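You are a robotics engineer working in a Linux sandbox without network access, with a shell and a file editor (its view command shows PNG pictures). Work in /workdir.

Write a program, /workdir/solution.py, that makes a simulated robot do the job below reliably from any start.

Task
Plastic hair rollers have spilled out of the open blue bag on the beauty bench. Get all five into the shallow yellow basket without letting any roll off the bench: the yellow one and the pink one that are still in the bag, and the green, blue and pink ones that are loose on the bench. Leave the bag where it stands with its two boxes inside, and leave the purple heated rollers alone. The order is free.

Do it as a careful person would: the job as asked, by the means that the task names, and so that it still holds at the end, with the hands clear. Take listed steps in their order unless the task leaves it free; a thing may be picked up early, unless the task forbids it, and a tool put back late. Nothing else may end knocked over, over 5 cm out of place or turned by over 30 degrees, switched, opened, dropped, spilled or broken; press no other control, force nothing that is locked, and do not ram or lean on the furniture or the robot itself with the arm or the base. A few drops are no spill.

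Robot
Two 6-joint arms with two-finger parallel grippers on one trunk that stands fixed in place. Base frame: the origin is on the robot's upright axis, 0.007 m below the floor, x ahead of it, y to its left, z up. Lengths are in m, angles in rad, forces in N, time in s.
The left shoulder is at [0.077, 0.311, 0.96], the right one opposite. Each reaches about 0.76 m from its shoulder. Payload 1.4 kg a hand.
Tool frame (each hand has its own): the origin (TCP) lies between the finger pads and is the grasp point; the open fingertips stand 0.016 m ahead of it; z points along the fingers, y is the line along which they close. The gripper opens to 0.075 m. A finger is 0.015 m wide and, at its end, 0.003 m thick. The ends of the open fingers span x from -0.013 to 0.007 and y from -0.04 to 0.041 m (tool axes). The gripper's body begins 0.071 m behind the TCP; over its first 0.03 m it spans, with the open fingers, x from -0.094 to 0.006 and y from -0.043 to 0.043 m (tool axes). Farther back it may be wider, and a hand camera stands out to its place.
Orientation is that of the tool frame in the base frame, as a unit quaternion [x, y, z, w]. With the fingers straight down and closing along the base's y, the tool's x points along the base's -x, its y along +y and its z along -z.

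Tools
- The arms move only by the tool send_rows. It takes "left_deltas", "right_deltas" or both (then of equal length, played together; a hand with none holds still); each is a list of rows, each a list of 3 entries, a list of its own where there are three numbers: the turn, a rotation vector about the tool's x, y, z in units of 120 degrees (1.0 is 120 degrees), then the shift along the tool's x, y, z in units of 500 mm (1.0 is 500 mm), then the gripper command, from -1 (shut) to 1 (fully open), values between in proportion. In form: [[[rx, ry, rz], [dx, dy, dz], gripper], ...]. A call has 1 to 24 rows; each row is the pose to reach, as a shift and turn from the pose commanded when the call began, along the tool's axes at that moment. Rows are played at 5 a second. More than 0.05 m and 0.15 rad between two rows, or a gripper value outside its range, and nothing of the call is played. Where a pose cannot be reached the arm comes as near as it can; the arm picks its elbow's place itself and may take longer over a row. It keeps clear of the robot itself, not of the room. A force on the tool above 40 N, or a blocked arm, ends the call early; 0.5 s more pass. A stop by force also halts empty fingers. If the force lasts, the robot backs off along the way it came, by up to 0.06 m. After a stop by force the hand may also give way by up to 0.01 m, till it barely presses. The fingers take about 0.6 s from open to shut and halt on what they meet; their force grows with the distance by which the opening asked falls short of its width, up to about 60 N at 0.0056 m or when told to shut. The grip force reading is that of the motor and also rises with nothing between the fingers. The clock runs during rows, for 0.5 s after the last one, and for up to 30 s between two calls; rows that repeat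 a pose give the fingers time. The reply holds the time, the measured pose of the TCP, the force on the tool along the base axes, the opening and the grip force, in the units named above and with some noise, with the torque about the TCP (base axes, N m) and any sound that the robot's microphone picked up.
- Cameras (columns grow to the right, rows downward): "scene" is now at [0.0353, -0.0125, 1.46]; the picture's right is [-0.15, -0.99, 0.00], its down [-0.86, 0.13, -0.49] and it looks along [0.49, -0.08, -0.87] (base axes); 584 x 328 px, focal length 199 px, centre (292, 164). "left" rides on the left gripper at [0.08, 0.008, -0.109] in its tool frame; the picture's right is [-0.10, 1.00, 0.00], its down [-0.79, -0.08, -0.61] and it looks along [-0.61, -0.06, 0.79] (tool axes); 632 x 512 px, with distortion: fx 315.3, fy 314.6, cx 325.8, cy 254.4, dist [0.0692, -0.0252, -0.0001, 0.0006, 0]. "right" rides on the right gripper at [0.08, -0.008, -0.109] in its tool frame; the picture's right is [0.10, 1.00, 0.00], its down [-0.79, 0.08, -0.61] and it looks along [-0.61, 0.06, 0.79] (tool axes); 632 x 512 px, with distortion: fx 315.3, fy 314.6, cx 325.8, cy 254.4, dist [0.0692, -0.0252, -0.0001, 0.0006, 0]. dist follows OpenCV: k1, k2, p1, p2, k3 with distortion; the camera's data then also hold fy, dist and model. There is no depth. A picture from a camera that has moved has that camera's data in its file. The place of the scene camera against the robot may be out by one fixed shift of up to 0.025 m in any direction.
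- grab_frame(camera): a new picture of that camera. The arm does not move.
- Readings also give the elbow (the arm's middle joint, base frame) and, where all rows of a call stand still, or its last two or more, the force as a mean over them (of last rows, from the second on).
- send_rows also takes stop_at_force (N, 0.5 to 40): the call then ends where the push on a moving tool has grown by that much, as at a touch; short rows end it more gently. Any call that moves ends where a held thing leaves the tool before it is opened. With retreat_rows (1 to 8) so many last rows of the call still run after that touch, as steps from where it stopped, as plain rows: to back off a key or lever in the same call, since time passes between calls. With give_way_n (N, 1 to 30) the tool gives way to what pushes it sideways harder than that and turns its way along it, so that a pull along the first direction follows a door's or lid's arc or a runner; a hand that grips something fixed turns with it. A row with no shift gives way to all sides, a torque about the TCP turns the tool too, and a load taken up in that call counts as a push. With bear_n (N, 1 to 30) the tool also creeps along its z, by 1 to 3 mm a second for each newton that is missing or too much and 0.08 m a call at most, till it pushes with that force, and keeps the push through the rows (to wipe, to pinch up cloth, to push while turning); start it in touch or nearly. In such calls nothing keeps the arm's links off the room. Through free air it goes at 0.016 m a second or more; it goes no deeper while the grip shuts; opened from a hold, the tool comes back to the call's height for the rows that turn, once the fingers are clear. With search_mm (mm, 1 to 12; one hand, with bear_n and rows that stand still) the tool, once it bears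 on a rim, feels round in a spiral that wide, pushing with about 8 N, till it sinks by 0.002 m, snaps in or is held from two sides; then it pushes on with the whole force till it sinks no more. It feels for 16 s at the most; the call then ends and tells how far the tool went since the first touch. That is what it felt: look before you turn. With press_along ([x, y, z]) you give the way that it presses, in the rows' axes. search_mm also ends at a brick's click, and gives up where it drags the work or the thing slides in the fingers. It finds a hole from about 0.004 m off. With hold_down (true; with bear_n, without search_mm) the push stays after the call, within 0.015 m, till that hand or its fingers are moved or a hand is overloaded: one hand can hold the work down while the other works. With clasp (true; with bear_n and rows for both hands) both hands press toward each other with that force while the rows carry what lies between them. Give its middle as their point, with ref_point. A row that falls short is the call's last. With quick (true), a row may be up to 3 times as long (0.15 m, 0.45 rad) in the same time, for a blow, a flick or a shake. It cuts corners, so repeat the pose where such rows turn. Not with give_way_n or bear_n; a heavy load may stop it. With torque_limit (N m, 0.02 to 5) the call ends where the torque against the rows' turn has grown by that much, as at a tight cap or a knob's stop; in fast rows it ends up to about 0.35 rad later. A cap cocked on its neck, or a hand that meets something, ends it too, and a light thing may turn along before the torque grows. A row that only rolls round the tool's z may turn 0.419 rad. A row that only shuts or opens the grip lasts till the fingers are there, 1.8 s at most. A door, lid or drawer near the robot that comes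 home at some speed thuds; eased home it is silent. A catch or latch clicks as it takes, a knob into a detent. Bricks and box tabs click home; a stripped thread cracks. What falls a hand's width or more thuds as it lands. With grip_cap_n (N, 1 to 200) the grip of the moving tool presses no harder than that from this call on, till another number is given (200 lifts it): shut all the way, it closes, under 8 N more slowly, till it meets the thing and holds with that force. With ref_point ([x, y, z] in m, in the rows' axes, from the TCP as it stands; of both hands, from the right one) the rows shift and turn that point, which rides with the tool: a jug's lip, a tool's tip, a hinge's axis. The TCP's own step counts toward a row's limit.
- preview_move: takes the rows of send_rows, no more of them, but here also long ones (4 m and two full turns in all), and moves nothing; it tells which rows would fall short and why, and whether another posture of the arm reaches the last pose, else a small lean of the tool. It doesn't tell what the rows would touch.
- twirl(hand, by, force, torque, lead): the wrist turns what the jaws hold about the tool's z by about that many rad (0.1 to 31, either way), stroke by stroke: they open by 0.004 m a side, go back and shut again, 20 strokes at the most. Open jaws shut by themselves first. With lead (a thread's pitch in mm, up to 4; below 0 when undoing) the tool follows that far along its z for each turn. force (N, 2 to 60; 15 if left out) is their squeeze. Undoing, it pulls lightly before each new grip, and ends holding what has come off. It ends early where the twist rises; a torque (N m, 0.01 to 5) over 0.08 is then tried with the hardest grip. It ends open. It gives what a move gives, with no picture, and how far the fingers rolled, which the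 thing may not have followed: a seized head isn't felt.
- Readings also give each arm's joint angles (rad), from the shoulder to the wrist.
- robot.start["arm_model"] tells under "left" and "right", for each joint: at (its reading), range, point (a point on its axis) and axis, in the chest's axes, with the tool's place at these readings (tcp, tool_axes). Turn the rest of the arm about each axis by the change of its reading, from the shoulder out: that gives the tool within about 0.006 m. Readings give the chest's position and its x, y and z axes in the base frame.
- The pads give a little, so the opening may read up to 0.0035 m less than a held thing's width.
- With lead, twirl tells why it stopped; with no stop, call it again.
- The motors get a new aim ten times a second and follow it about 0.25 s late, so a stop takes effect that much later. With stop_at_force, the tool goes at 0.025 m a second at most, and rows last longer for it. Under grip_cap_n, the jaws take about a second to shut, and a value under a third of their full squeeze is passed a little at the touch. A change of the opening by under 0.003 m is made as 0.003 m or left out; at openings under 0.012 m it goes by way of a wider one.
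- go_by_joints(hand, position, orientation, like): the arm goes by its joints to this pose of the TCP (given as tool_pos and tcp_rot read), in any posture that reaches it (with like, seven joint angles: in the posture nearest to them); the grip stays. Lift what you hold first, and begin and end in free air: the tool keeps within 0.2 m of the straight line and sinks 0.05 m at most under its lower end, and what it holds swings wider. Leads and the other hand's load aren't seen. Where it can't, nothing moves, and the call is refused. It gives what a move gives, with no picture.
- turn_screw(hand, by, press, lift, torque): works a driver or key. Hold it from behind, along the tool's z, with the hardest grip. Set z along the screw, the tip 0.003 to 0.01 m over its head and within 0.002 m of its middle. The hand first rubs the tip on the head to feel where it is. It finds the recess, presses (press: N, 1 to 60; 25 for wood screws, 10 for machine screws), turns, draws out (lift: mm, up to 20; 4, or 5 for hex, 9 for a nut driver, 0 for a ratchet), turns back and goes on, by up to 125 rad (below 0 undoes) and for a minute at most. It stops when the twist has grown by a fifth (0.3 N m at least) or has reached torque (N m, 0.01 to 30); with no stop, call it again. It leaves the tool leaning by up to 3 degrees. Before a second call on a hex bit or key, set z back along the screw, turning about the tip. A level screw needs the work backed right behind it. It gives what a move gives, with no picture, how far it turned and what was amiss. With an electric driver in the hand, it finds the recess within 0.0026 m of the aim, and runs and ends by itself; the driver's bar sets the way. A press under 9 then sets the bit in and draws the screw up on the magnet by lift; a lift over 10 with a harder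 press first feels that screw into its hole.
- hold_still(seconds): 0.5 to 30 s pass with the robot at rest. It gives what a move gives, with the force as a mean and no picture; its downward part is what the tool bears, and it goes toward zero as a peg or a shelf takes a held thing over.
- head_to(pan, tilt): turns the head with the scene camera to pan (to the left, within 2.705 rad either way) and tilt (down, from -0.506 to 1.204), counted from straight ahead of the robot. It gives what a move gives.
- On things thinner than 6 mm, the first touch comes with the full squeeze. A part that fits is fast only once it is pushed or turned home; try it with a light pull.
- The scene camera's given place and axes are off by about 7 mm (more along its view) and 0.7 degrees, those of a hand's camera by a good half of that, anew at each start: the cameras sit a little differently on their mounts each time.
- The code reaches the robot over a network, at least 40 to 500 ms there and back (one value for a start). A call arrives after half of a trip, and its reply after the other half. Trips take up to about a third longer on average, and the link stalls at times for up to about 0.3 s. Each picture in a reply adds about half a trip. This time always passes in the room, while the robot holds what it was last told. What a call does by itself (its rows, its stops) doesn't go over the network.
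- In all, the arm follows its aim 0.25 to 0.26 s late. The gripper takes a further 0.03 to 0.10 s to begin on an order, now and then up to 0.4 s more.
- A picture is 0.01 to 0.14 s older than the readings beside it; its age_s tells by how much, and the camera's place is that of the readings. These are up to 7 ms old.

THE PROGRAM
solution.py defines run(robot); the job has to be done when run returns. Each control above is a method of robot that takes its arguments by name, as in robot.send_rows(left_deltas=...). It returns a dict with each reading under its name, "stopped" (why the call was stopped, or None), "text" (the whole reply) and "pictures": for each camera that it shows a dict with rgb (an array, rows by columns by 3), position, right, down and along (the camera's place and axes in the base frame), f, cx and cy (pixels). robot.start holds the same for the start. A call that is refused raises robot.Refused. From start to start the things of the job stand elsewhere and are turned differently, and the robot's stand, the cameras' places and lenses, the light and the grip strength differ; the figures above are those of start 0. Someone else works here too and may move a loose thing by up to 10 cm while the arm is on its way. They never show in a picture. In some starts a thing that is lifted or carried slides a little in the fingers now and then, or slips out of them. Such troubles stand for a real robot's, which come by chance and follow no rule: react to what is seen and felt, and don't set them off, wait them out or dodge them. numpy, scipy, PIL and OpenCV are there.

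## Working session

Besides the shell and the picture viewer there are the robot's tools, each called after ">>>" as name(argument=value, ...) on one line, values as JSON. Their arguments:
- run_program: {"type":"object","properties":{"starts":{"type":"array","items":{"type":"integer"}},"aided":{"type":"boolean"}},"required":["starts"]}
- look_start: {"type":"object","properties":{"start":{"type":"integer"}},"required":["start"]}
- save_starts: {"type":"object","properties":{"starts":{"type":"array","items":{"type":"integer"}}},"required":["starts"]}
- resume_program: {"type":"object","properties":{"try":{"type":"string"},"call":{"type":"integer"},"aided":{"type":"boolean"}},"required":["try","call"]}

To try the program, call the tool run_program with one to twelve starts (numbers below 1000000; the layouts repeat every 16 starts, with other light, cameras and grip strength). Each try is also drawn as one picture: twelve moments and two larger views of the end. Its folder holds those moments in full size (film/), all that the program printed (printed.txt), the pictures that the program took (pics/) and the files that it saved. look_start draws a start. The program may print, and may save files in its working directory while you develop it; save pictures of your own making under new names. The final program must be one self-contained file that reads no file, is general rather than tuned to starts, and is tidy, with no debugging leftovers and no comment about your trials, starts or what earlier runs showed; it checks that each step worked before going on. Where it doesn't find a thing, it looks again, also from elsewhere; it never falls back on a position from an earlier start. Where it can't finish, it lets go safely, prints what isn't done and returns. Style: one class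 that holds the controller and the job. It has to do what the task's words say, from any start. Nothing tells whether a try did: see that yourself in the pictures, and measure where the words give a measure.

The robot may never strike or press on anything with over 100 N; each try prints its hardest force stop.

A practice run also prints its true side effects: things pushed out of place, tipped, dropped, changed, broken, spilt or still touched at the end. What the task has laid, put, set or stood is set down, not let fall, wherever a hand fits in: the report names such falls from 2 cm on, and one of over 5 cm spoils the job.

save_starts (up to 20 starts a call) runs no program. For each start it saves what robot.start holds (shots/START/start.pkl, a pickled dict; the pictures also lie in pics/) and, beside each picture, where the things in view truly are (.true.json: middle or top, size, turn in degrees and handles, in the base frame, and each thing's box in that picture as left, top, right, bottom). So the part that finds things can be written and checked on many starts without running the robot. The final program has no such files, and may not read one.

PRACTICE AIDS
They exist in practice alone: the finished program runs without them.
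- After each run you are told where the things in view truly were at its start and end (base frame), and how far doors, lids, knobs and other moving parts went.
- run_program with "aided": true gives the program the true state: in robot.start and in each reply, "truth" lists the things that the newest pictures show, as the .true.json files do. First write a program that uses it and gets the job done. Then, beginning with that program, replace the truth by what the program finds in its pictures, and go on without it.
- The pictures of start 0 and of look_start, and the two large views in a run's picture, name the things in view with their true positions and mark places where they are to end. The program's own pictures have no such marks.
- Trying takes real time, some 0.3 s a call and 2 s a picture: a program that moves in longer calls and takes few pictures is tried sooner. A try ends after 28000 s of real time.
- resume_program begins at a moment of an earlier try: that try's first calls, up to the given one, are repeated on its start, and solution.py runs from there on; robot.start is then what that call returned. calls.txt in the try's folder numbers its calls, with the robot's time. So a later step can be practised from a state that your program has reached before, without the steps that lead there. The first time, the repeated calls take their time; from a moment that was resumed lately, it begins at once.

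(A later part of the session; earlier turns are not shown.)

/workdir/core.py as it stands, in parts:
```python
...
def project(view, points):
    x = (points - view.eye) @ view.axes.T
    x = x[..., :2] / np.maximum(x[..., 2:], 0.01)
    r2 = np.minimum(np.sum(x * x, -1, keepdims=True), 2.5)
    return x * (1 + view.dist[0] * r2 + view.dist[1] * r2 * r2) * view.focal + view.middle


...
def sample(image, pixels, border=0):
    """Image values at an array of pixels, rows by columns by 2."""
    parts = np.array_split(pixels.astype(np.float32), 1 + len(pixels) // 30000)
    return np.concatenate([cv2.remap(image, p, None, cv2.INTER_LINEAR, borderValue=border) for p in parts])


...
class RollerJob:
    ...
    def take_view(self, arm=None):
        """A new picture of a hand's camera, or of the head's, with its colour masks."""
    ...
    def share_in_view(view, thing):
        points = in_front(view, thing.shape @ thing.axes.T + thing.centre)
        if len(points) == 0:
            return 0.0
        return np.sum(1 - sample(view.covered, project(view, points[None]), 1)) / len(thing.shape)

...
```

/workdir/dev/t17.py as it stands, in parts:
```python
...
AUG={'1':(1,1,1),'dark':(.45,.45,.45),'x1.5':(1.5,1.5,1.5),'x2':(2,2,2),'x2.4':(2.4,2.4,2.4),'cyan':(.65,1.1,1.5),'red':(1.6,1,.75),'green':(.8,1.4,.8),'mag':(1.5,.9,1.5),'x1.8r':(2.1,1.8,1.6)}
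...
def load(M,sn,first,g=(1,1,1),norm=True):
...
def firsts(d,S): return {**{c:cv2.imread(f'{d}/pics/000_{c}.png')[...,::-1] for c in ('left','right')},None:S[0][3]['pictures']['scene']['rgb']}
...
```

```bash
cd /workdir; grep -v ' follow ' runs/024_start0/trace.txt | cut -c1-200 | head -90
```

```text
STOP-not modes {'scene': 'bright', 'right': 'cyan', 'left': 'blur'}
[0 t0.0 cpu0.0] find_fingertips left [0.3, 3.3, -5.5]
[0 t0.0 cpu0.0] find_fingertips right [-1.3, 2.3, 4.2]
[4 t8.3 cpu2.9] look_over_bench True basket:0.88 bag:0.76 pink:0.99 yellow:0.93 green:1.00 blue:1.00 pink:0.86 bench 0.7853
      basket [573.5, -38.5, -0.0] az1.00 err[-3.5, -8.5]
      bag [585.6, -298.1, 0.0] az1.00
      pink roller from the b [575.3, -202.0, 106.0] az1.00 err[-7.7, -7.0, 6.4]
      yellow roller from the [595.4, -403.6, 106.0] az1.00 err[8.4, -15.6, -9.6]
      green roller from the  [568.9, 115.3, 30.0] az1.00 err[-3.1, -5.7, -1.7]
      blue roller from the b [625.9, 298.3, 30.0] az1.00 err[-4.1, -2.7, -1.7]
      pink roller from the b [734.4, 101.3, 30.0] az1.00 err[-2.6, -1.7, -1.7]
[4 t8.3 cpu0.2] choose_grasp == pink roller from the bag right head 47 tilt 26 open 0.064 off [1.4, 1.5, 14.0] room 12.2
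[6 t16.3 cpu0.1] look right True basket [578.5, -34.0, 0.0] az1.00 err[1.5, -4.0] | basket:0.87 bag:0.86 pink:1.00 green:1.00 blue:1.00 pink:0.96 bench 0.7897
[6 t16.3 cpu0.2] fetch pink roller from the bag False
[6 t16.3 cpu0.2] choose_grasp == pink roller from the bag right head 35 tilt 26 open 0.064 off [1.6, 1.1, 14.0] room 5.9
[6 t16.3 cpu0.2] choose_grasp == yellow roller from the bag right head -34 tilt 30 open 0.064 off [1.7, -1.1, 14.0] room 14.9
[8 t21.2 cpu0.1] look right True yellow roller from the [590.8, -390.1, 114.6] az1.00 err[3.8, -2.1, 4.4] | yellow:0.93 bag:0.86 bench 0.7909
[8 t21.2 cpu0.1] fetch yellow roller from the bag False
[8 t21.2 cpu0.2] choose_grasp == pink roller from the bag right head 35 tilt 26 open 0.064 off [1.6, 1.2, 14.0] room 6.2
[8 t21.2 cpu0.2] choose_grasp == yellow roller from the bag right head -34 tilt 30 open 0.064 off [1.7, -1.1, 14.0] room 10.8
[10 t23.1 cpu0.1] look right True yellow roller from the [590.6, -389.7, 114.5] az1.00 err[3.6, -1.7, 4.4] | yellow:0.87 bag:0.87 bench 0.7910
[14 t29.8 cpu0.1] fetch yellow roller from the bag False
[16 t34.5 cpu0.3] look_over_bench True basket:0.88 bag:0.81 pink:1.00 yellow:0.95 green:1.00 blue:1.00 pink:0.90 bench 0.7910
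      basket [577.9, -33.2, -0.0] az1.00 err[0.9, -3.2]
      bag [590.4, -292.4, 0.1] az1.00
      pink roller from the b [582.2, -197.0, 101.5] az1.00 err[-0.8, -2.0, 7.6]
      yellow roller from the [590.7, -390.0, 114.4] az1.00 err[3.7, -2.0, 4.5]
      green roller from the  [572.2, 119.3, 30.0] az1.00 err[0.2, -1.7, 4.1]
      blue roller from the b [628.2, 301.4, 30.2] az1.00 err[-1.8, 0.4, 4.3]
      pink roller from the b [737.6, 104.7, 29.6] az1.00 err[0.6, 1.7, 3.6]
[16 t34.5 cpu0.2] choose_grasp == pink roller from the bag right head 35 tilt 26 open 0.064 off [1.6, 1.1, 14.0] room 6.4
[16 t34.5 cpu0.2] choose_grasp == yellow roller from the bag right head -46 tilt 34 open 0.064 off [1.4, -1.4, 14.0] room 9.8
[18 t40.1 cpu0.1] look right True yellow roller from the [590.6, -390.0, 114.4] az1.00 err[3.6, -2.0, 4.4] | yellow:0.97 bag:0.84 bench 0.7910
[23 t46.1 cpu0.1] look right True yellow roller from the [591.6, -389.9, 113.9] az1.00 err[5.6, -1.9, 2.6] | yellow:1.00 bench 0.7897
[27 t53.0 cpu0.0] set_jaws 0.000 -> 0.0293 11.6N
[28 t54.5 cpu0.6] choose_spot [14.4, -24.7, 4.0] head -5 tilt 38 room 11.2
[30 t60.8 cpu0.0] check_hold None [-0.6, 0.1, 6.5] axis [-0.09  0.01  1.  ]
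[30 t60.8 cpu0.1] look right True basket [578.4, -31.5, -0.0] az1.00 err[1.4, -1.5] | basket:1.00 bag:0.79 pink:0.86 pink:0.81 bench 0.7900
[34 t67.0 cpu0.0] set_jaws 0.048 -> 0.0484 0.1N
[36 t69.1 cpu0.1] look right True yellow roller from the [594.1, -55.0, 35.4] az1.00 err[1.1, -0.0, 4.5] | yellow:0.84 basket:1.00 bag:0.72 pink:0.85 pink:0.71 bench 0.7900
[36 t69.1 cpu1.4] fetch yellow roller from the bag True
[36 t69.1 cpu0.2] choose_grasp == pink roller from the bag right head 47 tilt 30 open 0.064 off [1.4, 1.5, 14.0] room 5.0
[36 t69.1 cpu0.3] choose_grasp == green roller from the bench left head -19 tilt 34 open 0.064 off [1.9, -0.7, 14.0] room 28.0
[40 t82.0 cpu0.1] look left True basket [579.1, -30.7, -0.1] az1.00 err[2.1, -0.7] | basket:0.97 bag:0.78 pink:1.00 yellow:1.00 green:1.00 blue:0.69 pink:0.93 bench 0.7888
[40 t82.0 cpu0.2] fetch green roller from the bench False
[40 t82.0 cpu0.2] choose_grasp == pink roller from the bag right head 47 tilt 30 open 0.064 off [1.4, 1.5, 20.0] room 8.5
[44 t94.8 cpu0.1] look right True pink roller from the b [587.1, -194.7, 98.3] az1.00 err[4.1, 0.3, 2.9] | pink:1.00 basket:0.87 bag:0.85 yellow:0.70 green:0.94 blue:1.00 pink:0.89 bench 0.7895
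[48 t101.8 cpu0.2] fetch pink roller from the bag False
[51 t108.8 cpu0.3] look_over_bench True basket:0.87 bag:0.82 pink:0.97 yellow:0.71 green:1.00 blue:1.00 pink:0.89 bench 0.7896
      basket [579.6, -30.8, -0.1] az1.00 err[2.6, -0.8]
      bag [592.4, -289.3, 0.1] az1.00
      pink roller from the b [587.2, -194.7, 98.3] az1.00 err[3.2, 0.3, 2.9]
      yellow roller from the [594.9, -54.7, 35.0] az1.00 err[1.9, 0.3, 3.6]
      green roller from the  [573.3, 120.8, 30.1] az1.00 err[1.3, -0.2, 2.6]
      blue roller from the b [628.7, 301.1, 30.4] az1.00 err[-1.3, 0.1, 3.0]
      pink roller from the b [737.3, 104.8, 29.7] az1.00 err[0.3, 1.8, 2.3]
[51 t108.8 cpu0.2] choose_grasp == pink roller from the bag right head 35 tilt 30 open 0.064 off [1.6, 1.2, 20.0] room 4.0
[51 t108.8 cpu0.4] choose_grasp == green roller from the bench left head -19 tilt 34 open 0.064 off [1.9, -0.7, 14.0] room 28.0
[53 t115.4 cpu0.1] look left True green roller from the  [573.3, 120.5, 30.1] az1.00 err[1.3, -0.5, 2.3] | green:1.00 basket:0.94 bag:0.65 pink:0.56 yellow:0.63 blue:0.90 pink:0.84 bench 0.7892
[56 t119.2 cpu0.1] look left True green roller from the  [573.6, 120.6, 29.9] az1.00 err[1.6, -0.4, 1.7] | green:0.91 basket:0.77 bag:0.67 yellow:0.69 pink:0.87 bench 0.7887
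[57 t123.1 cpu0.0] set_jaws 0.000 -> 0.0293 11.7N
[58 t124.6 cpu0.4] choose_spot [-72.0, -12.3, 4.0] head -23 tilt 34 room 14.1
[60 t128.3 cpu0.0] check_hold None [14.0, -0.6, 10.5] axis [-0.  0.  1.]
[60 t128.3 cpu0.2] look left True basket [580.1, -30.9, -0.2] az1.00 err[3.1, -0.9] | basket:0.89 bag:0.65 pink:0.93 yellow:1.00 pink:1.00 bench 0.7880
[64 t134.5 cpu0.0] set_jaws 0.060 -> 0.0601 0.0N
[66 t136.6 cpu0.2] look left True green roller from the  [509.4, -46.1, 33.6] az1.00 err[4.4, -0.1, 0.8] | green:0.88 basket:0.87 bag:0.69 pink:0.86 yellow:0.95 pink:1.00 bench 0.7881
[66 t136.6 cpu1.1] fetch green roller from the bench True
[66 t136.6 cpu0.2] choose_grasp == pink roller from the bag right head 35 tilt 30 open 0.064 off [1.7, 1.2, 20.0] room 4.2
[66 t136.6 cpu0.4] choose_grasp == blue roller from the bench left head 0 tilt 38 open 0.064 off [2.0, -0.0, 14.0] room 28.0
[68 t141.6 cpu0.1] look left True blue roller from the b [630.1, 301.1, 30.6] az1.00 err[0.1, 0.1, 1.5] | blue:0.99 pink:0.93 bench 0.7879
[71 t145.4 cpu0.1] look left True blue roller from the b [630.6, 301.3, 30.4] az1.00 err[0.6, 0.3, 0.7] | blue:0.83 pink:0.63 bench 0.7872
[73 t150.3 cpu0.0] set_jaws 0.000 -> 0.0293 15.8N
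[74 t151.8 cpu0.2] choose_spot [0.0, 37.0, 4.0] head -59 tilt 44 room 8.8
[76 t155.5 cpu0.0] check_hold None [11.9, -0.2, 10.4] axis [-0.05  0.09  0.99]
[76 t155.5 cpu0.2] look left True basket [580.7, -30.5, -0.2] az1.00 err[3.7, -0.5] | basket:0.94 bag:0.64 pink:0.95 yellow:0.75 green:0.87 bench 0.7870
[82 t164.0 cpu0.0] set_jaws 0.048 -> 0.0484 0.2N
[84 t166.1 cpu0.2] look left True blue roller from the b [580.8, 4.0, 34.4] az1.00 err[3.8, -2.0, 0.3] | blue:0.88 basket:0.94 bag:0.72 pink:0.72 yellow:0.71 green:0.88 bench 0.7869
[84 t166.1 cpu0.9] fetch blue roller from the bench True
[84 t166.1 cpu0.2] choose_grasp == pink roller from the bag right head 35 tilt 30 open 0.064 off [1.7, 1.1, 20.0] room 4.5
[84 t166.1 cpu0.1] choose_grasp == pink roller from the bench left head -16 tilt 62 open 0.064 off [-3.9, 1.1, 20.0] room 9.2
[86 t169.6 cpu0.2] look left True pink roller from the b [737.6, 105.7, 29.8] az1.00 err[0.6, 2.7, -0.5] | pink:0.80 basket:0.87 bench 0.7867
[90 t174.6 cpu0.5] look left False pink roller from the b [737.7, 105.6, 29.8] az1.00 err[0.7, 2.6, -0.9] | basket:0.61 bench 0.7862
[92 t180.3 cpu0.0] set_jaws 0.000 -> 0.0293 14.5N
[93 t181.8 cpu0.3] choose_spot [57.6, 12.3, 4.0] head -44 tilt 56 room 9.4
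[95 t185.1 cpu0.0] check_hold None [16.0, 0.1, 12.2] axis [ 0.07 -0.07  0.99]
[95 t185.1 cpu0.2] look left True basket [580.3, -29.2, -0.3] az1.00 err[3.3, 0.8] | basket:0.90 pink:0.72 blue:0.58 bag:0.55 yellow:0.55 bench 0.7861
[99 t191.3 cpu0.0] set_jaws 0.048 -> 0.0484 0.0N
[101 t193.4 cpu0.2] look left True pink roller from the b [634.5, -12.6, 32.5] az0.99 err[5.5, -2.6, -2.4] | pink:1.00 basket:1.00 pink:0.70 yellow:0.66 blue:0.75 bench 0.7861
[101 t193.4 cpu1.4] fetch pink roller from the bench True
[101 t193.4 cpu0.2] choose_grasp == pink roller from the bag right head 35 tilt 30 open 0.064 off [1.6, 1.1, 20.0] room 5.0
```

```bash
cd /workdir; awk -F'[][ ]' '($2>=8 && $2<=27) || ($2>=43 && $2<=49)' runs/024_start0/trace.txt | cut -c1-220; echo ....; awk -F'[][ ]' '($2>=101)' runs/024_start0/trace.txt | cut -c1-200 | head -90
```

```text
[8 t21.2 cpu0.1] look right True yellow roller from the [590.8, -390.1, 114.6] az1.00 err[3.8, -2.1, 4.4] | yellow:0.93 bag:0.86 bench 0.7909
[8 t21.2 cpu0.1] fetch yellow roller from the bag False
[8 t21.2 cpu0.2] choose_grasp == pink roller from the bag right head 35 tilt 26 open 0.064 off [1.6, 1.2, 14.0] room 6.2
[8 t21.2 cpu0.2] choose_grasp == yellow roller from the bag right head -34 tilt 30 open 0.064 off [1.7, -1.1, 14.0] room 10.8
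[9 t23.1 cpu0.0] follow True [[583, -375, 184], [570, -376, 194], [570, -376, 194]] miss [1.3, -0.4, -7.8] F [-0.7, -0.1, -1.1] w 0.0632
[10 t23.1 cpu0.1] look right True yellow roller from the [590.6, -389.7, 114.5] az1.00 err[3.6, -1.7, 4.4] | yellow:0.87 bag:0.87 bench 0.7910
[11 t24.9 cpu0.0] follow True [[582, -384, 157]] miss [-1.0, -0.3, 7.1] F [0.7, 0.7, 2.1] w 0.0632
[12 t26.6 cpu0.0] follow True [[592, -391, 128]] miss [-3.6, 0.3, 16.6] F [-1.6, -0.1, 4.8] w 0.0628
[13 t28.1 cpu0.0] follow True [[584, -391, 169]] miss [2.8, -0.5, -18.4] F [-6.3, 1.1, -1.4] w 0.0632
[14 t29.8 cpu0.0] follow True [[570, -376, 194]] miss [1.4, -1.7, -0.5] F [2.6, -1.2, -0.4] w 0.0632
[14 t29.8 cpu0.1] fetch yellow roller from the bag False
[15 t34.5 cpu0.0] follow True [[572, -378, 213], [170, -520, 239], [170, -520, 239]] miss [-1.9, 3.3, 0.6] F [0.3, 0.6, -1.5] w 0.0632
[16 t34.5 cpu0.3] look_over_bench True basket:0.88 bag:0.81 pink:1.00 yellow:0.95 green:1.00 blue:1.00 pink:0.90 bench 0.7910
[16 t34.5 cpu0.2] choose_grasp == pink roller from the bag right head 35 tilt 26 open 0.064 off [1.6, 1.1, 14.0] room 6.4
[16 t34.5 cpu0.2] choose_grasp == yellow roller from the bag right head -46 tilt 34 open 0.064 off [1.4, -1.4, 14.0] room 9.8
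[17 t40.1 cpu0.0] follow True [[168, -517, 240], [570, -369, 213], [570, -369, 193]] miss [-0.2, 1.9, 5.3] F [3.4, -0.2, 1.8] w 0.0632
[18 t40.1 cpu0.1] look right True yellow roller from the [590.6, -390.0, 114.4] az1.00 err[3.6, -2.0, 4.4] | yellow:0.97 bag:0.84 bench 0.7910
[19 t42.2 cpu0.0] follow True [[581, -380, 164]] miss [-0.4, 0.3, -3.4] F [-0.5, -0.3, 1.0] w 0.0632
[20 t43.9 cpu0.0] follow True [[592, -391, 128]] miss [-1.4, -3.8, 8.2] F [-2.7, 0.4, 3.1] w 0.0628
[21 t45.0 cpu0.0] follow True [[592, -391, 128]] miss [-0.2, -3.0, 4.3] F [-4.0, -0.5, 4.1] w 0.0628
[22 t46.1 cpu0.0] follow True [[592, -391, 128]] miss [0.1, -4.0, 1.4] F [-0.7, -0.6, 4.3] w 0.0628
[23 t46.1 cpu0.1] look right True yellow roller from the [591.6, -389.9, 113.9] az1.00 err[5.6, -1.9, 2.6] | yellow:1.00 bench 0.7897
[24 t47.7 cpu0.0] follow True [[593, -391, 128]] miss [-0.7, -4.3, 1.2] F [-5.0, -2.4, 3.8] w 0.0628
[25 t48.8 cpu0.0] follow True [[593, -391, 128]] miss [-0.9, -4.1, 0.8] F [1.8, -3.8, 3.4] w 0.0628
[26 t49.9 cpu0.0] follow True [[593, -391, 128]] miss [-0.7, -3.5, 0.8] F [-9.1, -4.0, 2.6] w 0.0628
[27 t53.0 cpu0.0] set_jaws 0.000 -> 0.0293 11.6N
[43 t94.8 cpu0.0] follow True [[169, -519, 243], [570, -213, 243], [570, -213, 183]] miss [-0.6, 0.3, 3.7] F [1.5, 0.1, 2.5] w 0.0644
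[44 t94.8 cpu0.1] look right True pink roller from the b [587.1, -194.7, 98.3] az1.00 err[4.1, 0.3, 2.9] | pink:1.00 basket:0.87 bag:0.85 yellow:0.70 green:0.94 blue:1.00 pink:0.89 bench 0.7895
[45 t96.9 cpu0.0] follow True [[578, -202, 154]] miss [-0.7, 0.1, -0.3] F [0.0, -0.1, 2.5] w 0.0644
[46 t98.6 cpu0.0] follow True [[588, -193, 118]] miss [-1.1, 5.6, 15.7] F [-1.1, 1.3, 6.6] w 0.0644
[47 t99.9 cpu0.0] follow True [[586, -182, 149]] miss [1.0, -0.6, -15.6] F [-8.3, -0.9, -2.4] w 0.0644
[48 t101.8 cpu0.0] follow True [[570, -213, 183]] miss [0.8, -2.5, -3.7] F [0.0, 1.4, -2.7] w 0.0644
[48 t101.8 cpu0.2] fetch pink roller from the bag False
....
STOP-not modes {'scene': 'bright', 'right': 'cyan', 'left': 'blur'}
[101 t193.4 cpu0.2] look left True pink roller from the b [634.5, -12.6, 32.5] az0.99 err[5.5, -2.6, -2.4] | pink:1.00 basket:1.00 pink:0.70 yellow:0.66 blue:0.75 bench 0.7861
[101 t193.4 cpu1.4] fetch pink roller from the bench True
[101 t193.4 cpu0.2] choose_grasp == pink roller from the bag right head 35 tilt 30 open 0.064 off [1.6, 1.1, 20.0] room 5.0
[103 t201.8 cpu0.0] follow True [[636, -13, 125], [170, 520, 244], [170, 520, 244]] miss [0.9, -0.9, -3.1] F [0.7, -3.5, -2.7] w 0.0484
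[105 t208.8 cpu0.0] follow True [[169, -519, 244], [568, -208, 244], [568, -208, 184]] miss [-1.2, -0.5, -1.1] F [-8.2, -1.2, -2.5] w 0.0644
[106 t208.8 cpu0.2] look right True pink roller from the b [588.3, -194.6, 99.2] az1.00 err[4.3, 0.4, 0.1] | pink:0.87 basket:0.79 bag:0.91 yellow:0.78 green:0.96 blue:0.76 pink:0.76 bench 0.7859
[107 t210.8 cpu0.0] follow True [[579, -201, 151]] miss [0.4, -1.3, 2.2] F [-1.4, -0.4, 1.8] w 0.0644
[108 t212.5 cpu0.0] follow True [[590, -194, 119]] miss [-4.1, 2.0, 23.4] F [-10.6, -1.8, 8.5] w 0.0644
[109 t214.0 cpu0.0] follow True [[582, -191, 168]] miss [3.5, 1.9, -26.6] F [-7.9, -1.6, -1.6] w 0.0644
[110 t215.7 cpu0.0] follow True [[568, -208, 184]] miss [0.6, -1.0, -1.9] F [5.5, 1.0, 0.1] w 0.0644
[110 t215.7 cpu0.3] fetch pink roller from the bag False
[112 t222.7 cpu0.0] follow True [[568, -209, 242], [170, -520, 244], [170, -520, 244]] miss [1.5, -2.6, -0.7] F [-2.1, 2.2, -2.9] w 0.0644
[113 t222.7 cpu0.3] look_over_bench True basket:0.86 bag:0.81 pink:0.96 yellow:0.92 green:0.86 blue:0.96 pink:0.89 bench 0.7859
[113 t222.7 cpu0.2] choose_grasp == pink roller from the bag right head 47 tilt 30 open 0.064 off [1.4, 1.4, 20.0] room 9.2
[115 t230.5 cpu0.0] follow True [[172, -523, 244], [571, -213, 244], [571, -213, 184]] miss [0.3, -1.4, 0.5] F [1.0, -0.1, 1.5] w 0.0644
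[116 t230.5 cpu0.1] look right True pink roller from the b [588.4, -195.2, 99.2] az1.00 err[4.4, -0.2, 0.1] | pink:1.00 basket:0.79 bag:0.91 yellow:0.64 green:0.93 blue:0.70 pink:0.94 bench 0.7860
[117 t232.6 cpu0.0] follow True [[580, -205, 152]] miss [-0.9, 0.3, 2.8] F [-1.8, -0.7, 2.3] w 0.0644
[118 t234.3 cpu0.0] follow True [[590, -194, 119]] miss [-5.5, 2.9, 16.6] F [-4.2, 0.0, 4.7] w 0.0644
[119 t235.6 cpu0.0] follow True [[578, -188, 155]] miss [3.8, -1.5, -22.3] F [-1.5, 0.4, -2.1] w 0.0644
[120 t237.4 cpu0.0] follow True [[571, -213, 184]] miss [1.2, 0.0, -2.8] F [-6.4, -0.3, -3.6] w 0.0644
[120 t237.4 cpu0.2] fetch pink roller from the bag False
[122 t244.4 cpu0.0] follow True [[573, -213, 241], [170, -520, 244], [170, -520, 244]] miss [-1.2, -0.1, -4.3] F [-4.1, 3.1, -3.3] w 0.0644
[123 t244.4 cpu0.3] look_over_bench True basket:0.88 bag:0.79 pink:0.98 yellow:0.82 green:0.88 blue:0.99 pink:0.88 bench 0.7860
[123 t244.4 cpu0.2] choose_grasp == pink roller from the bag right head 35 tilt 30 open 0.064 off [1.6, 1.0, 20.0] room 4.8
[125 t252.2 cpu0.0] follow True [[169, -521, 244], [568, -210, 244], [568, -210, 184]] miss [-2.6, -0.0, -2.9] F [-6.8, -1.9, -2.6] w 0.0644
[126 t252.2 cpu0.1] look right True pink roller from the b [588.4, -195.5, 99.1] az1.00 err[4.4, -0.5, -0.0] | pink:0.94 basket:0.87 bag:0.88 yellow:0.75 green:0.98 blue:0.76 pink:0.77 bench 0.7858
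[127 t254.1 cpu0.0] follow True [[578, -201, 150]] miss [1.4, -0.2, 1.6] F [-0.6, -0.9, 1.5] w 0.0644
[128 t255.6 cpu0.0] follow True [[590, -194, 119]] miss [-4.9, 1.6, 24.7] F [-5.1, -1.4, 9.8] w 0.0644
[129 t257.1 cpu0.0] follow True [[582, -191, 170]] miss [3.1, 0.5, -27.3] F [-5.6, -0.8, -2.0] w 0.0644
[130 t258.8 cpu0.0] follow True [[568, -210, 184]] miss [1.3, -0.5, -1.5] F [4.1, 0.9, -0.3] w 0.0644
[130 t258.8 cpu0.2] fetch pink roller from the bag False
[132 t265.8 cpu0.0] follow True [[570, -210, 243], [170, -520, 244], [170, -520, 244]] miss [1.6, -2.4, -4.2] F [-1.7, 1.7, -2.3] w 0.0644
[133 t265.8 cpu0.3] look_over_bench True basket:0.86 bag:0.81 pink:0.99 yellow:0.87 green:0.86 blue:0.97 pink:0.88 bench 0.7858
[133 t265.8 cpu0.2] choose_grasp == pink roller from the bag right head 23 tilt 26 open 0.064 off [1.9, 0.7, 20.0] room 3.7
[135 t273.6 cpu0.0] follow True [[172, -523, 244], [569, -204, 244], [569, -204, 184]] miss [-0.8, -1.9, -0.7] F [-8.4, -2.0, -2.3] w 0.0644
[136 t273.6 cpu0.2] look right True pink roller from the b [588.4, -195.6, 99.1] az1.00 err[4.4, -0.6, -0.1] | pink:1.00 basket:0.62 bag:0.88 yellow:0.78 green:0.97 blue:0.75 pink:0.86 bench 0.7858
[137 t275.5 cpu0.0] follow True [[579, -201, 152]] miss [0.8, -0.4, 0.4] F [2.9, 0.2, 3.5] w 0.0644
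[138 t277.0 cpu0.0] follow True [[590, -195, 119]] miss [-7.6, -2.9, 21.7] F [-10.3, -1.8, 5.0] w 0.0644
[139 t278.3 cpu0.0] follow True [[576, -201, 163]] miss [5.6, 2.7, -19.7] F [-5.3, -0.4, -2.6] w 0.0644
[140 t279.8 cpu0.0] follow True [[569, -204, 184]] miss [1.3, 0.6, -5.6] F [0.7, 0.4, -2.3] w 0.0644
[140 t279.8 cpu0.2] fetch pink roller from the bag False
[142 t286.8 cpu0.0] follow True [[571, -203, 239], [170, -520, 244], [170, -520, 244]] miss [1.9, -1.7, -1.1] F [-1.9, 1.6, -3.1] w 0.0644
[143 t286.8 cpu0.3] look_over_bench True basket:0.85 bag:0.80 pink:1.00 yellow:0.84 green:0.86 blue:0.97 pink:0.86 bench 0.7858
[143 t286.8 cpu0.2] choose_grasp == pink roller from the bag right head 47 tilt 30 open 0.064 off [1.4, 1.4, 20.0] room 9.0
[145 t294.6 cpu0.0] follow True [[172, -522, 244], [572, -214, 244], [572, -214, 184]] miss [-1.9, -0.3, -0.9] F [4.2, 0.9, 1.7] w 0.0644
[146 t294.6 cpu0.2] look right True pink roller from the b [588.4, -195.7, 99.1] az1.00 err[4.4, -0.7, -0.1] | pink:1.00 basket:0.80 bag:0.91 yellow:0.59 green:0.92 blue:0.71 pink:0.83 bench 0.7858
[147 t296.5 cpu0.0] follow True [[579, -205, 151]] miss [-1.5, -0.4, 2.3] F [-0.3, -0.6, 2.3] w 0.0644
[148 t298.2 cpu0.0] follow True [[590, -194, 119]] miss [-5.3, 2.8, 18.3] F [-1.6, -0.3, 5.4] w 0.0644
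[149 t299.5 cpu0.0] follow True [[578, -189, 158]] miss [4.7, -0.6, -21.5] F [-3.4, -0.2, -2.1] w 0.0644
[150 t301.2 cpu0.0] follow True [[572, -214, 184]] miss [0.7, -0.7, -3.2] F [-0.8, 0.8, -1.6] w 0.0644
[150 t301.2 cpu0.2] fetch pink roller from the bag False
[152 t308.3 cpu0.0] follow True [[572, -215, 241], [170, -520, 244], [170, -520, 244]] miss [0.9, -0.3, -2.7] F [-2.4, 0.6, -2.9] w 0.0644
[153 t308.3 cpu0.3] look_over_bench True basket:0.86 bag:0.82 pink:0.96 yellow:0.88 green:0.86 blue:0.98 pink:0.87 bench 0.7858
[153 t308.3 cpu0.2] choose_grasp == pink roller from the bag right head 35 tilt 30 open 0.064 off [1.6, 1.0, 20.0] room 4.7
[155 t316.0 cpu0.0] follow True [[171, -520, 244], [568, -210, 244], [568, -210, 184]] miss [-0.9, -1.3, 0.1] F [-7.5, -0.2, -1.9] w 0.0644
[156 t316.0 cpu0.1] look right True pink roller from the b [588.4, -195.8, 99.1] az1.00 err[3.4, -0.8, -0.2] | pink:0.87 basket:0.90 bag:0.88 yellow:0.78 green:0.96 blue:0.73 pink:0.85 bench 0.7857
[157 t317.9 cpu0.0] follow True [[579, -202, 151]] miss [0.6, -0.5, 2.0] F [0.4, -0.6, 0.9] w 0.0644
[158 t319.6 cpu0.0] follow True [[590, -195, 119]] miss [-3.9, 2.1, 24.1] F [-2.9, -1.0, 9.4] w 0.0644
[159 t321.1 cpu0.0] follow True [[583, -191, 169]] miss [3.6, 1.0, -26.1] F [-6.8, -0.7, -1.7] w 0.0644
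[160 t322.8 cpu0.0] follow True [[568, -210, 184]] miss [0.7, -0.6, -4.0] F [5.5, 1.7, 0.1] w 0.0644
[160 t322.8 cpu0.2] fetch pink roller from the bag False
[162 t329.9 cpu0.0] follow True [[569, -211, 240], [170, -520, 244], [170, -520, 244]] miss [-0.3, -1.6, -1.7] F [-2.4, 2.5, -3.5] w 0.0644
[163 t329.9 cpu0.3] look_over_bench True basket:0.86 bag:0.81 pink:0.96 yellow:0.80 green:0.86 blue:0.99 pink:0.88 bench 0.7856
[163 t329.9 cpu0.2] choose_grasp == pink roller from the bag right head 47 tilt 30 open 0.064 off [1.4, 1.4, 20.0] room 9.0
[165 t337.7 cpu0.0] follow True [[170, -522, 244], [572, -214, 244], [572, -214, 184]] miss [-1.2, 0.2, -3.6] F [-7.5, -0.5, -3.2] w 0.0644
[166 t337.7 cpu0.4] look right True pink roller from the b [588.5, -195.9, 99.1] az1.00 err[3.5, -0.9, -0.3] | pink:0.93 basket:0.80 bag:0.91 green:0.95 blue:0.68 pink:0.89 bench 0.7857
[167 t339.9 cpu0.0] follow True [[579, -205, 150]] miss [-0.2, -1.2, 7.4] F [1.8, -1.0, 3.8] w 0.0644
[168 t341.6 cpu0.0] follow True [[590, -194, 119]] miss [-1.6, 6.2, 15.1] F [-0.7, 0.5, 5.6] w 0.0644
[169 t342.9 cpu0.0] follow True [[586, -183, 157]] miss [-0.9, 3.7, -22.2] F [-14.3, -1.0, -4.0] w 0.0644
[170 t344.8 cpu0.0] follow True [[572, -214, 184]] miss [2.9, -4.5, -0.6] F [5.0, 1.2, 1.6] w 0.0644
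[170 t344.8 cpu0.5] fetch pink roller from the bag False
[172 t351.8 cpu0.0] follow True [[575, -219, 243], [170, -520, 244], [170, -520, 244]] miss [-0.6, -1.0, -0.7] F [-2.4, 1.3, -2.9] w 0.0644
[173 t351.8 cpu0.3] look_over_bench True basket:0.88 bag:0.82 pink:0.97 yellow:0.90 green:0.85 blue:0.99 pink:0.87 bench 0.7856
[175 t353.7 cpu0.3] look_over_bench True basket:0.91 bag:0.82 pink:0.97 yellow:0.81 green:0.89 blue:1.00 pink:0.87 bench 0.7856
[176 t358.9 cpu0.0] follow True [[169, -521, 244], [474, -210, 259], [474, -210, 259]] miss [-0.9, -0.9, -2.4] F [-9.3, -3.9, -6.8] w 0.0644
[177 t358.9 cpu0.1] look right True pink roller from the b [588.6, -195.9, 99.1] az1.00 err[2.6, -0.9, -0.4] | pink:1.00 basket:0.81 bag:0.90 yellow:0.80 green:0.99 blue:0.92 pink:0.97 bench 0.7856
[177 t358.9 cpu0.2] search pink roller from the bag True
[178 t363.8 cpu0.0] follow True [[474, -210, 258], [170, -520, 244], [170, -520, 244]] miss [1.4, -0.8, -2.1] F [-0.6, 3.1, -0.8] w 0.0644
[180 t365.3 cpu0.3] look_over_bench True basket:0.84 bag:0.80 pink:0.93 yellow:0.71 green:0.89 blue:0.97 pink:0.84 bench 0.7855
[181 t370.3 cpu0.0] follow True [[171, -521, 242], [474, -210, 259], [474, -210, 259]] miss [-0.3, -0.9, 0.4] F [-5.1, -1.0, -3.1] w 0.0644
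[182 t370.3 cpu0.1] look right True pink roller from the b [588.6, -195.9, 99.1] az1.00 err[2.6, -0.9, -0.4] | pink:0.98 basket:0.79 bag:0.90 yellow:0.81 green:0.99 blue:0.94 pink:0.96 bench 0.7855
[182 t370.3 cpu0.2] search pink roller from the bag True
[183 t375.2 cpu0.0] follow True [[473, -211, 259], [170, -520, 244], [170, -520, 244]] miss [2.6, -0.2, -3.1] F [-0.7, 1.9, -2.2] w 0.0644
Not seen in the basket: pink roller from the bag
```

View /workdir/runs/024_start0/film.png

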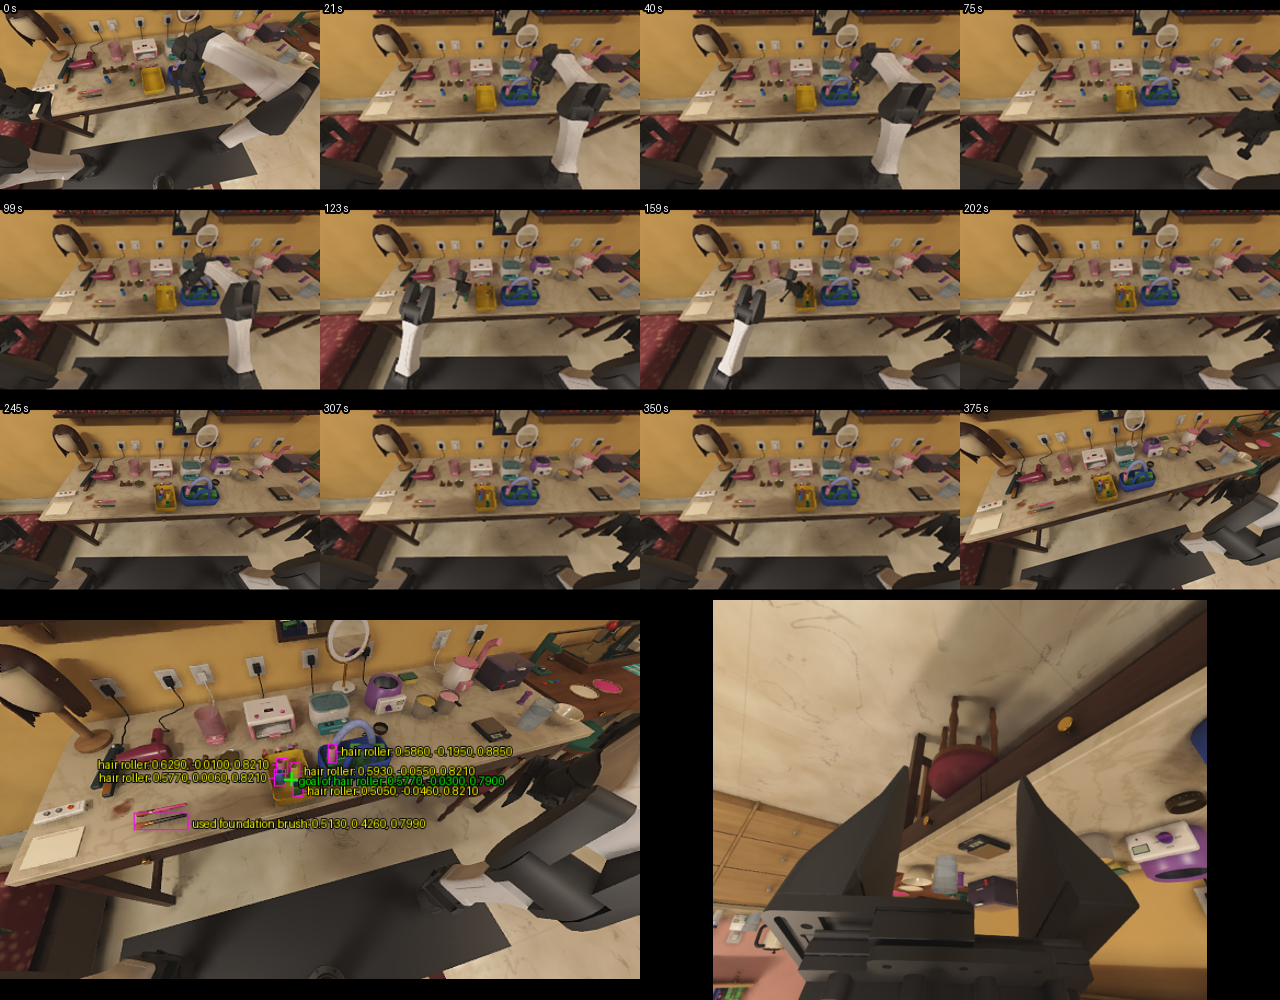

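```bash
cd /workdir; ls dev; cat dev/snap.py; echo ----; cat dev/t21.py; echo ---; cat dev/t17.py
```

```text
a.png
akin.py
b.png
col.py
cs.py
debug.py
ed.py
ev.py
expo.py
fr.py
g.py
inb.py
kin.py
mont.py
sc0.png
sc1.png
show.py
snap.py
sol6.py
sum.sh
t1.py
t10.py
t11.py
t12.py
t13.py
t14.py
t15.py
t16.py
t17.py
t18.py
t19.py
t2.py
t20.py
t21.py
t3.py
t4.py
t5.py
t6.py
t7.py
t8.py
t9.py
tr.py
tr.sh
v.py
views.pkl
vis.py
# replay a run with the code that made it; store the job's state before each look
import sys,pickle,glob,copy,importlib.util
from multiprocessing import Pool
spec=importlib.util.spec_from_file_location('s',sys.argv[1]); S=importlib.util.module_from_spec(spec); spec.loader.exec_module(S)
class Done(BaseException): pass
class Replay:
    Refused=KeyError
    def __init__(s,st,log): s.start=st; s.log=log; s.i=0
    def __getattr__(s,n):
        def f(**k):
            if s.i>=min(len(s.log),260) or s.log[s.i][0]!=n: raise Done
            s.i+=1; return s.log[s.i-1][2]
        return f
def go(d):
    st,log=pickle.load(open(d+'/log.pkl','rb')); r=Replay(st,log); job=S.RollerJob(r); snaps=[]
    tv=job.take_view
    if st.get('truth') and hasattr(S,'inject'): S.inject(job,r)
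    def take(arm=None):
        s=copy.deepcopy({k:v for k,v in job.__dict__.items() if k not in('robot','clutter') and not callable(v)}); s['clutter']=job.clutter
        v=tv(arm); snaps.append((r.i,arm and arm.name,s,log[r.i-1][2])); return v
    job.take_view=take
    try: job.run()
    except Done: pass
    pickle.dump(snaps,open(d+'/snaps.pkl','wb')); print(d,r.i,len(log),len(snaps))
Pool(2).map(go,sorted(glob.glob(sys.argv[2])))
----
# every logged look again: false relocations; first look under augmentations
import sys; sys.path.insert(0,'dev')
from t17 import *
M=core
def go(d):
    S=pickle.load(open(d+'/snaps.pkl','rb')); F=firsts(d,S); out=[]
    ref,_=load(M,S[1],F[S[1][1]],norm=False)
    for a in sys.argv[1:]:
        j,_=load(M,S[0],F[None],AUG[a],norm=a!='1'); j.look_over_bench(*M.HEAD_POSES[0],False)
        e=[None if x.centre is None else -1 if y.centre is None else round(1000*M.length(x.centre-y.centre)) for x,y in zip(j.rollers+[j.basket,j.bag],ref.rollers+[ref.basket,ref.bag])]
        if None in e or max(e)>9: out.append((a,'first',e))
        for sn in S[2:26]:
            if not sn[1] or ('635' in d and sn[0]>25): continue
            j,arm=load(M,sn,F[sn[1]],AUG[a],norm=a!='1'); T=j.known(j.rollers+[j.basket,j.bag]); before=[t.centre for t in T]
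            j.look(arm,j.basket)
            for t,b in zip(T,before):
                if M.length(t.centre-b)>0.011: out.append((a,sn[0],t.name[:6],np.round((t.centre-b)*1000).tolist()))
    return d[5:],out
if __name__=='__main__':
    for d,o in Pool(2).imap(go,sorted(glob.glob('runs/007_*')+glob.glob('runs/023_*')+glob.glob('runs/013_start[23]*'))):
        if o: print(d,o,flush=True)
---
# fits under synthetic exposure / cast: old code against new
import sys,pickle,glob,copy; sys.path.insert(0,'.'); sys.path.insert(0,'dev')
import numpy as np,cv2, core, core_v011
from multiprocessing import Pool
cv2.setNumThreads(1)
AUG={'1':(1,1,1),'dark':(.45,.45,.45),'x1.5':(1.5,1.5,1.5),'x2':(2,2,2),'x2.4':(2.4,2.4,2.4),'cyan':(.65,1.1,1.5),'red':(1.6,1,.75),'green':(.8,1.4,.8),'mag':(1.5,.9,1.5),'x1.8r':(2.1,1.8,1.6)}
def aug(rgb,g): return np.clip(rgb*np.float32(g),0,255).round().astype(np.uint8)
class One:
    def __init__(s,o): s.o=o
    def grab_frame(s,camera): return s.o
def load(M,sn,first,g=(1,1,1),norm=True):
    cam=sn[1] or 'scene'; h,w=first.shape[:2]
    if norm: g=np.array(g)*50/first[-h//16:,w//3:-w//3,1].mean()
    o=dict(sn[3]); o['pictures']={cam:dict(sn[3]['pictures'][cam],rgb=aug(sn[3]['pictures'][cam]['rgb'],g))}
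    j=M.RollerJob.__new__(M.RollerJob); j.__dict__.update(copy.deepcopy({k:v for k,v in sn[2].items() if k not in('clutter','reading','handles')})); j.robot=One(o)
    for k in ('clutter','reading','handles'): setattr(j,k,sn[2][k])
    j.gains={cam:core.BODY_GREY/np.float32(aug(first,g)[-h//16:,w//3:-w//3].mean((0,1))/255+1e-3)}
    for r in j.rollers: r.size=None
    for r in j.rollers+[j.basket,j.bag]: r.__dict__.setdefault('proven',False); r.__dict__.setdefault('failed_axes',[])
    j.basket.shape=np.r_[M.rim(*M.BASKET), M.rim(0.1064, 0.071, 0.017, 0.001)]; j.bag.shape=np.r_[M.rim(*M.BAG), M.rim(0.133, 0.073, 0.039, 0.003)]
    return j,next((a for a in j.arms if a.name==sn[1]),None)
def firsts(d,S): return {**{c:cv2.imread(f'{d}/pics/000_{c}.png')[...,::-1] for c in ('left','right')},None:S[0][3]['pictures']['scene']['rgb']}
MODS=[core] if len(sys.argv)>1 else [core_v011,core]
def go(d):
    S=pickle.load(open(d+'/snaps.pkl','rb')); F=firsts(d,S); out=[]
    for sn in S[1:]:
        ref={}
        for M in MODS:
            for a,g in AUG.items():
                j,arm=load(M,sn,F[sn[1]],g); v=j.take_view(arm)
                if arm and arm.held: j.check_hold(v)
                for t in j.known(j.rollers+[j.basket,j.bag]):
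                    if j.share_in_view(v,t)<0.3 or a!='1' and t.name not in ref: continue
                    m=j.sensitivity(v,t); f=j.fit(v,t,t.centre,t.axes,4*m@j.cov@m.T+np.diag([0.003]*3+[0.02]*3)**2)
                    if a=='1' and M is MODS[0] and f.quality>0.8: ref[t.name]=f.centre
                    if t.name in ref: out.append((M.__name__,a,t.colour,bool(arm),f.quality,np.linalg.norm(f.centre-ref[t.name])*1000,np.linalg.norm(f.centre-v.eye)))
    return out
if __name__=='__main__':
    R=sum(Pool(2).map(go,sorted(glob.glob('runs/007_*'))[:4]),[])
    for M in MODS:
      for hand in (True,False):
        print(M.__name__,'hand' if hand else 'head','(share good / median shift mm of near ones)')
        for a in AUG:
            s=f'{a:6}'
            for c in ('pink','yellow','green','blue','basket','bag'):
                r=np.array([x[4:] for x in R if x[:4]==(M.__name__,a,c,hand)]).reshape(-1,3); ok=r[:,0]>(0.72 if c not in('basket','bag') and hand else 0.55)
                near=ok&((r[:,2]<0.3)|(not hand))
                s+=f' {c} {ok.mean() if len(ok) else -1:.2f}/{np.median(r[near,1]) if near.any() else -1:.1f}'
            print(s)
```

```bash
cd /workdir; ls shots | wc -l; ls shots | head -50 | tr '\n' ' '; ls runs | tr '\n' ' '; ls runs/024_start0 runs/024_start0/pics | head -70; nproc; free -g
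```

```text
215
0 1 10 11 12 13 14 15 16 17 19 2 22 25 27 29 3 30 32 33 35 38 4 41 43 45 46 48 5 500001 500002 500003 500004 500005 500006 500007 500008 500009 500010 500011 500012 500013 500014 500015 500016 500017 500018 500019 500020 51 002_start0 004_start0 004_start11 004_start13 004_start16 004_start3 004_start33 004_start46 004_start8 005_start3 006_start0 006_start1 006_start13 006_start2 006_start4 006_start5 006_start7 006_start8 007_start101 007_start102 007_start104 007_start105 007_start106 007_start107 007_start108 007_start109 007_start110 007_start111 007_start112 007_start98 008_start0 008_start102 008_start13 008_start3 008_start5 008_start8 009_start1 009_start10 009_start11 009_start2 009_start3 009_start4 009_start7 009_start9 010_start11 010_start12 010_start14 010_start3 010_start4 010_start6 011_start1313 011_start208 011_start2466 011_start34890 011_start3619 011_start456203 011_start47012 011_start58325 011_start69638 011_start70951 011_start812264 011_start923577 012_start123468 012_start15838 012_start234589 012_start300 012_start345682 012_start567891 012_start678900 012_start7021 012_start789015 012_start890126 012_start90015 012_start999983 013_start234589 013_start300 013_start90015 023_start606 023_start614 023_start635 023_start644 023_start691 023_start694 023_start706 023_start726 023_start728 023_start90015 024_start0 024_start1 024_start2 024_start3 024_start4 024_start5 runs/024_start0:
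calls.txt
film
film.png
log.pkl
pics
printed.txt
solution.py
trace.txt

runs/024_start0/pics:
000_left.json
000_left.png
000_right.json
000_right.png
000_scene.json
000_scene.png
005_scene.json
005_scene.png
008_right.json
008_right.png
010_right.json
010_right.png
013_right.json
013_right.png
021_scene.json
021_scene.png
024_right.json
024_right.png
030_right.json
030_right.png
039_right.json
039_right.png
046_right.json
046_right.png
052_left.json
052_left.png
058_right.json
058_right.png
067_scene.json
067_scene.png
070_left.json
070_left.png
073_left.json
073_left.png
078_left.json
078_left.png
085_left.json
085_left.png
088_left.json
088_left.png
091_left.json
091_left.png
097_left.json
097_left.png
106_left.json
106_left.png
109_left.json
109_left.png
113_left.json
113_left.png
119_left.json
119_left.png
126_left.json
126_left.png
132_right.json
132_right.png
140_scene.json
140_scene.png
143_right.json
2
               total        used        free      shared  buff/cache   available
Mem:               3           0           2           0           0           3
Swap:              0           0           0
```

```bash
cd /workdir; sed -i "s/    if st.get('truth') and hasattr(S,'inject'): S.inject(job,r)/    if st.get('truth') and hasattr(S,'inject') and d<'runs\/011': S.inject(job,r)/" dev/snap.py; python3 dev/snap.py runs/024_start0/solution.py 'runs/024_*'; python3 - <<'E'
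import pickle,glob,numpy as np
for d in sorted(glob.glob('/workdir/runs/024_*')+glob.glob('/workdir/runs/023_*')):
    S=pickle.load(open(d+'/snaps.pkl','rb'))
    print(d[-12:],[round(np.degrees(np.arctan2(s[2]['bag'].axes[1,0],s[2]['bag'].axes[0,0]))) for s in S[1:8]])
E
```

```text
runs/024_start1 13 110 4
runs/024_start3 39 93 9
runs/024_start5 17 100 4
runs/024_start0 7 183 2
runs/024_start2 10 57 3
runs/024_start4 51 57 13
023_start606 [89, 89, 89, 89, 89, 89, 90]
023_start614 [94, 94, 94, 94, 94, 95, 95]
023_start635 [92, 92, 92, 92, 92, 92, 92]
023_start644 [96, 96, 96, 96, 96, 96, 96]
023_start691 [91, 91, 91, 92, 91, 91, 91]
023_start694 [94, 94, 94, 94, 94, 94, 94]
023_start706 [90, 90, 90, 90, 90, 90, 91]
023_start726 [94, 94, 94, 94, 94, 95, 95]
023_start728 [91, 90, 90, 90, 90, 90, 90]
3_start90015 [88, 88, 87, 87, 87, 87, 87]
s/024_start0 [-88]
s/024_start1 [94, 94, 94]
s/024_start2 [90, 90]
s/024_start3 [91, 91, 91, 91, 91, 91, 91]
s/024_start4 [97, 97, 97, 96, 96, 96, 96]
s/024_start5 [85, 86, 85]
```

```bash
cd /workdir; cat > dev/t22.py <<'E'
# evidence for the bag's direction in every logged view, under augmentations
import sys; sys.path.insert(0,'dev')
from t17 import *
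M=core
def ev(j,v):
    out=[]
    tall=j.handles[0][0].data
    for mask in (v.masks['handle'], np.maximum.reduce([v.masks['handle'],v.masks['blue'],v.glare])):
        sh=[]
        for flip in ([1,1,1],[-1,-1,1]):
            P=tall*flip@j.bag.axes.T+j.bag.centre
            sh.append(M.sample(mask*(1-v.covered),M.project(v,P[None])).mean())
        out+=sh
    return out
def go(d):
    S=pickle.load(open(d+'/snaps.pkl','rb')); F=firsts(d,S); out=[]
    for n,sn in enumerate(S[:14]):
        if n+1>=len(S): break
        for a in AUG:
            j,arm=load(M,(sn[0],sn[1],dict(S[n+1][2],reading=sn[2]['reading']),sn[3]),F[sn[1]],AUG[a],norm=a!='1')
            v=j.take_view(arm); out.append((n,a,sn[1],j.share_in_view(v,j.bag),*ev(j,v)))
    return out
if __name__=='__main__':
    R=sum(Pool(2).map(go,sorted(glob.glob('runs/007_*'))),[]); pickle.dump(R,open('dev/t22.pkl','wb'))
    for lab,f in (('head',lambda x:x[0]==0),('survey',lambda x:x[0]==1),('others',lambda x:x[0]>1 and x[2])):
        print(lab)
        for a in AUG:
            r=np.array([x[3:] for x in R if f(x) and x[1]==a])
            print(f'  {a:6} true {r[:,1].mean():.2f} flip {r[:,2].mean():.2f} mindiff {(r[:,1]-r[:,2]).min():.2f} | true {r[:,3].mean():.2f} flip {r[:,4].mean():.2f} mindiff {(r[:,3]-r[:,4]).min():.2f}')
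E
time python3 dev/t22.py
```

```text
head
  1      true 0.86 flip 0.14 mindiff 0.56 | true 0.86 flip 0.18 mindiff 0.53
  dark   true 0.86 flip 0.14 mindiff 0.56 | true 0.86 flip 0.18 mindiff 0.52
  x1.5   true 0.37 flip 0.14 mindiff -0.09 | true 0.44 flip 0.18 mindiff -0.10
  x2     true 0.17 flip 0.12 mindiff -0.07 | true 0.76 flip 0.16 mindiff 0.46
  x2.4   true 0.09 flip 0.08 mindiff -0.12 | true 0.82 flip 0.13 mindiff 0.53
  cyan   true 0.50 flip 0.14 mindiff -0.09 | true 0.50 flip 0.18 mindiff -0.12
  red    true 0.59 flip 0.14 mindiff 0.19 | true 0.59 flip 0.18 mindiff 0.14
  green  true 0.86 flip 0.14 mindiff 0.56 | true 0.86 flip 0.18 mindiff 0.53
  mag    true 0.40 flip 0.14 mindiff -0.09 | true 0.40 flip 0.18 mindiff -0.14
  x1.8r  true 0.17 flip 0.14 mindiff -0.12 | true 0.71 flip 0.18 mindiff 0.38
survey
  1      true 0.64 flip 0.10 mindiff 0.39 | true 0.64 flip 0.10 mindiff 0.39
  dark   true 0.64 flip 0.10 mindiff 0.39 | true 0.64 flip 0.10 mindiff 0.39
  x1.5   true 0.51 flip 0.10 mindiff 0.05 | true 0.55 flip 0.11 mindiff 0.13
  x2     true 0.24 flip 0.10 mindiff -0.07 | true 0.60 flip 0.12 mindiff 0.36
  x2.4   true 0.12 flip 0.09 mindiff -0.09 | true 0.61 flip 0.18 mindiff 0.27
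  cyan   true 0.57 flip 0.10 mindiff 0.13 | true 0.57 flip 0.11 mindiff 0.13
  red    true 0.54 flip 0.10 mindiff -0.00 | true 0.54 flip 0.10 mindiff -0.00
  green  true 0.64 flip 0.10 mindiff 0.39 | true 0.64 flip 0.10 mindiff 0.39
  mag    true 0.52 flip 0.10 mindiff 0.07 | true 0.52 flip 0.10 mindiff 0.07
  x1.8r  true 0.19 flip 0.10 mindiff -0.07 | true 0.41 flip 0.11 mindiff 0.05
others
  1      true 0.25 flip 0.03 mindiff -0.01 | true 0.25 flip 0.03 mindiff -0.01
  dark   true 0.25 flip 0.03 mindiff -0.01 | true 0.25 flip 0.03 mindiff -0.01
  x1.5   true 0.24 flip 0.03 mindiff -0.01 | true 0.24 flip 0.03 mindiff -0.01
  x2     true 0.20 flip 0.02 mindiff -0.01 | true 0.24 flip 0.04 mindiff -0.01
  x2.4   true 0.14 flip 0.02 mindiff -0.01 | true 0.23 flip 0.06 mindiff -0.09
  cyan   true 0.24 flip 0.03 mindiff -0.01 | true 0.24 flip 0.03 mindiff -0.01
  red    true 0.24 flip 0.03 mindiff -0.01 | true 0.25 flip 0.03 mindiff -0.03
  green  true 0.25 flip 0.03 mindiff -0.01 | true 0.25 flip 0.03 mindiff -0.01
  mag    true 0.24 flip 0.03 mindiff -0.01 | true 0.24 flip 0.03 mindiff -0.01
  x1.8r  true 0.20 flip 0.03 mindiff -0.01 | true 0.22 flip 0.03 mindiff -0.01
real	2m6.266s
user	3m59.022s
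sys	0m7.534s
```

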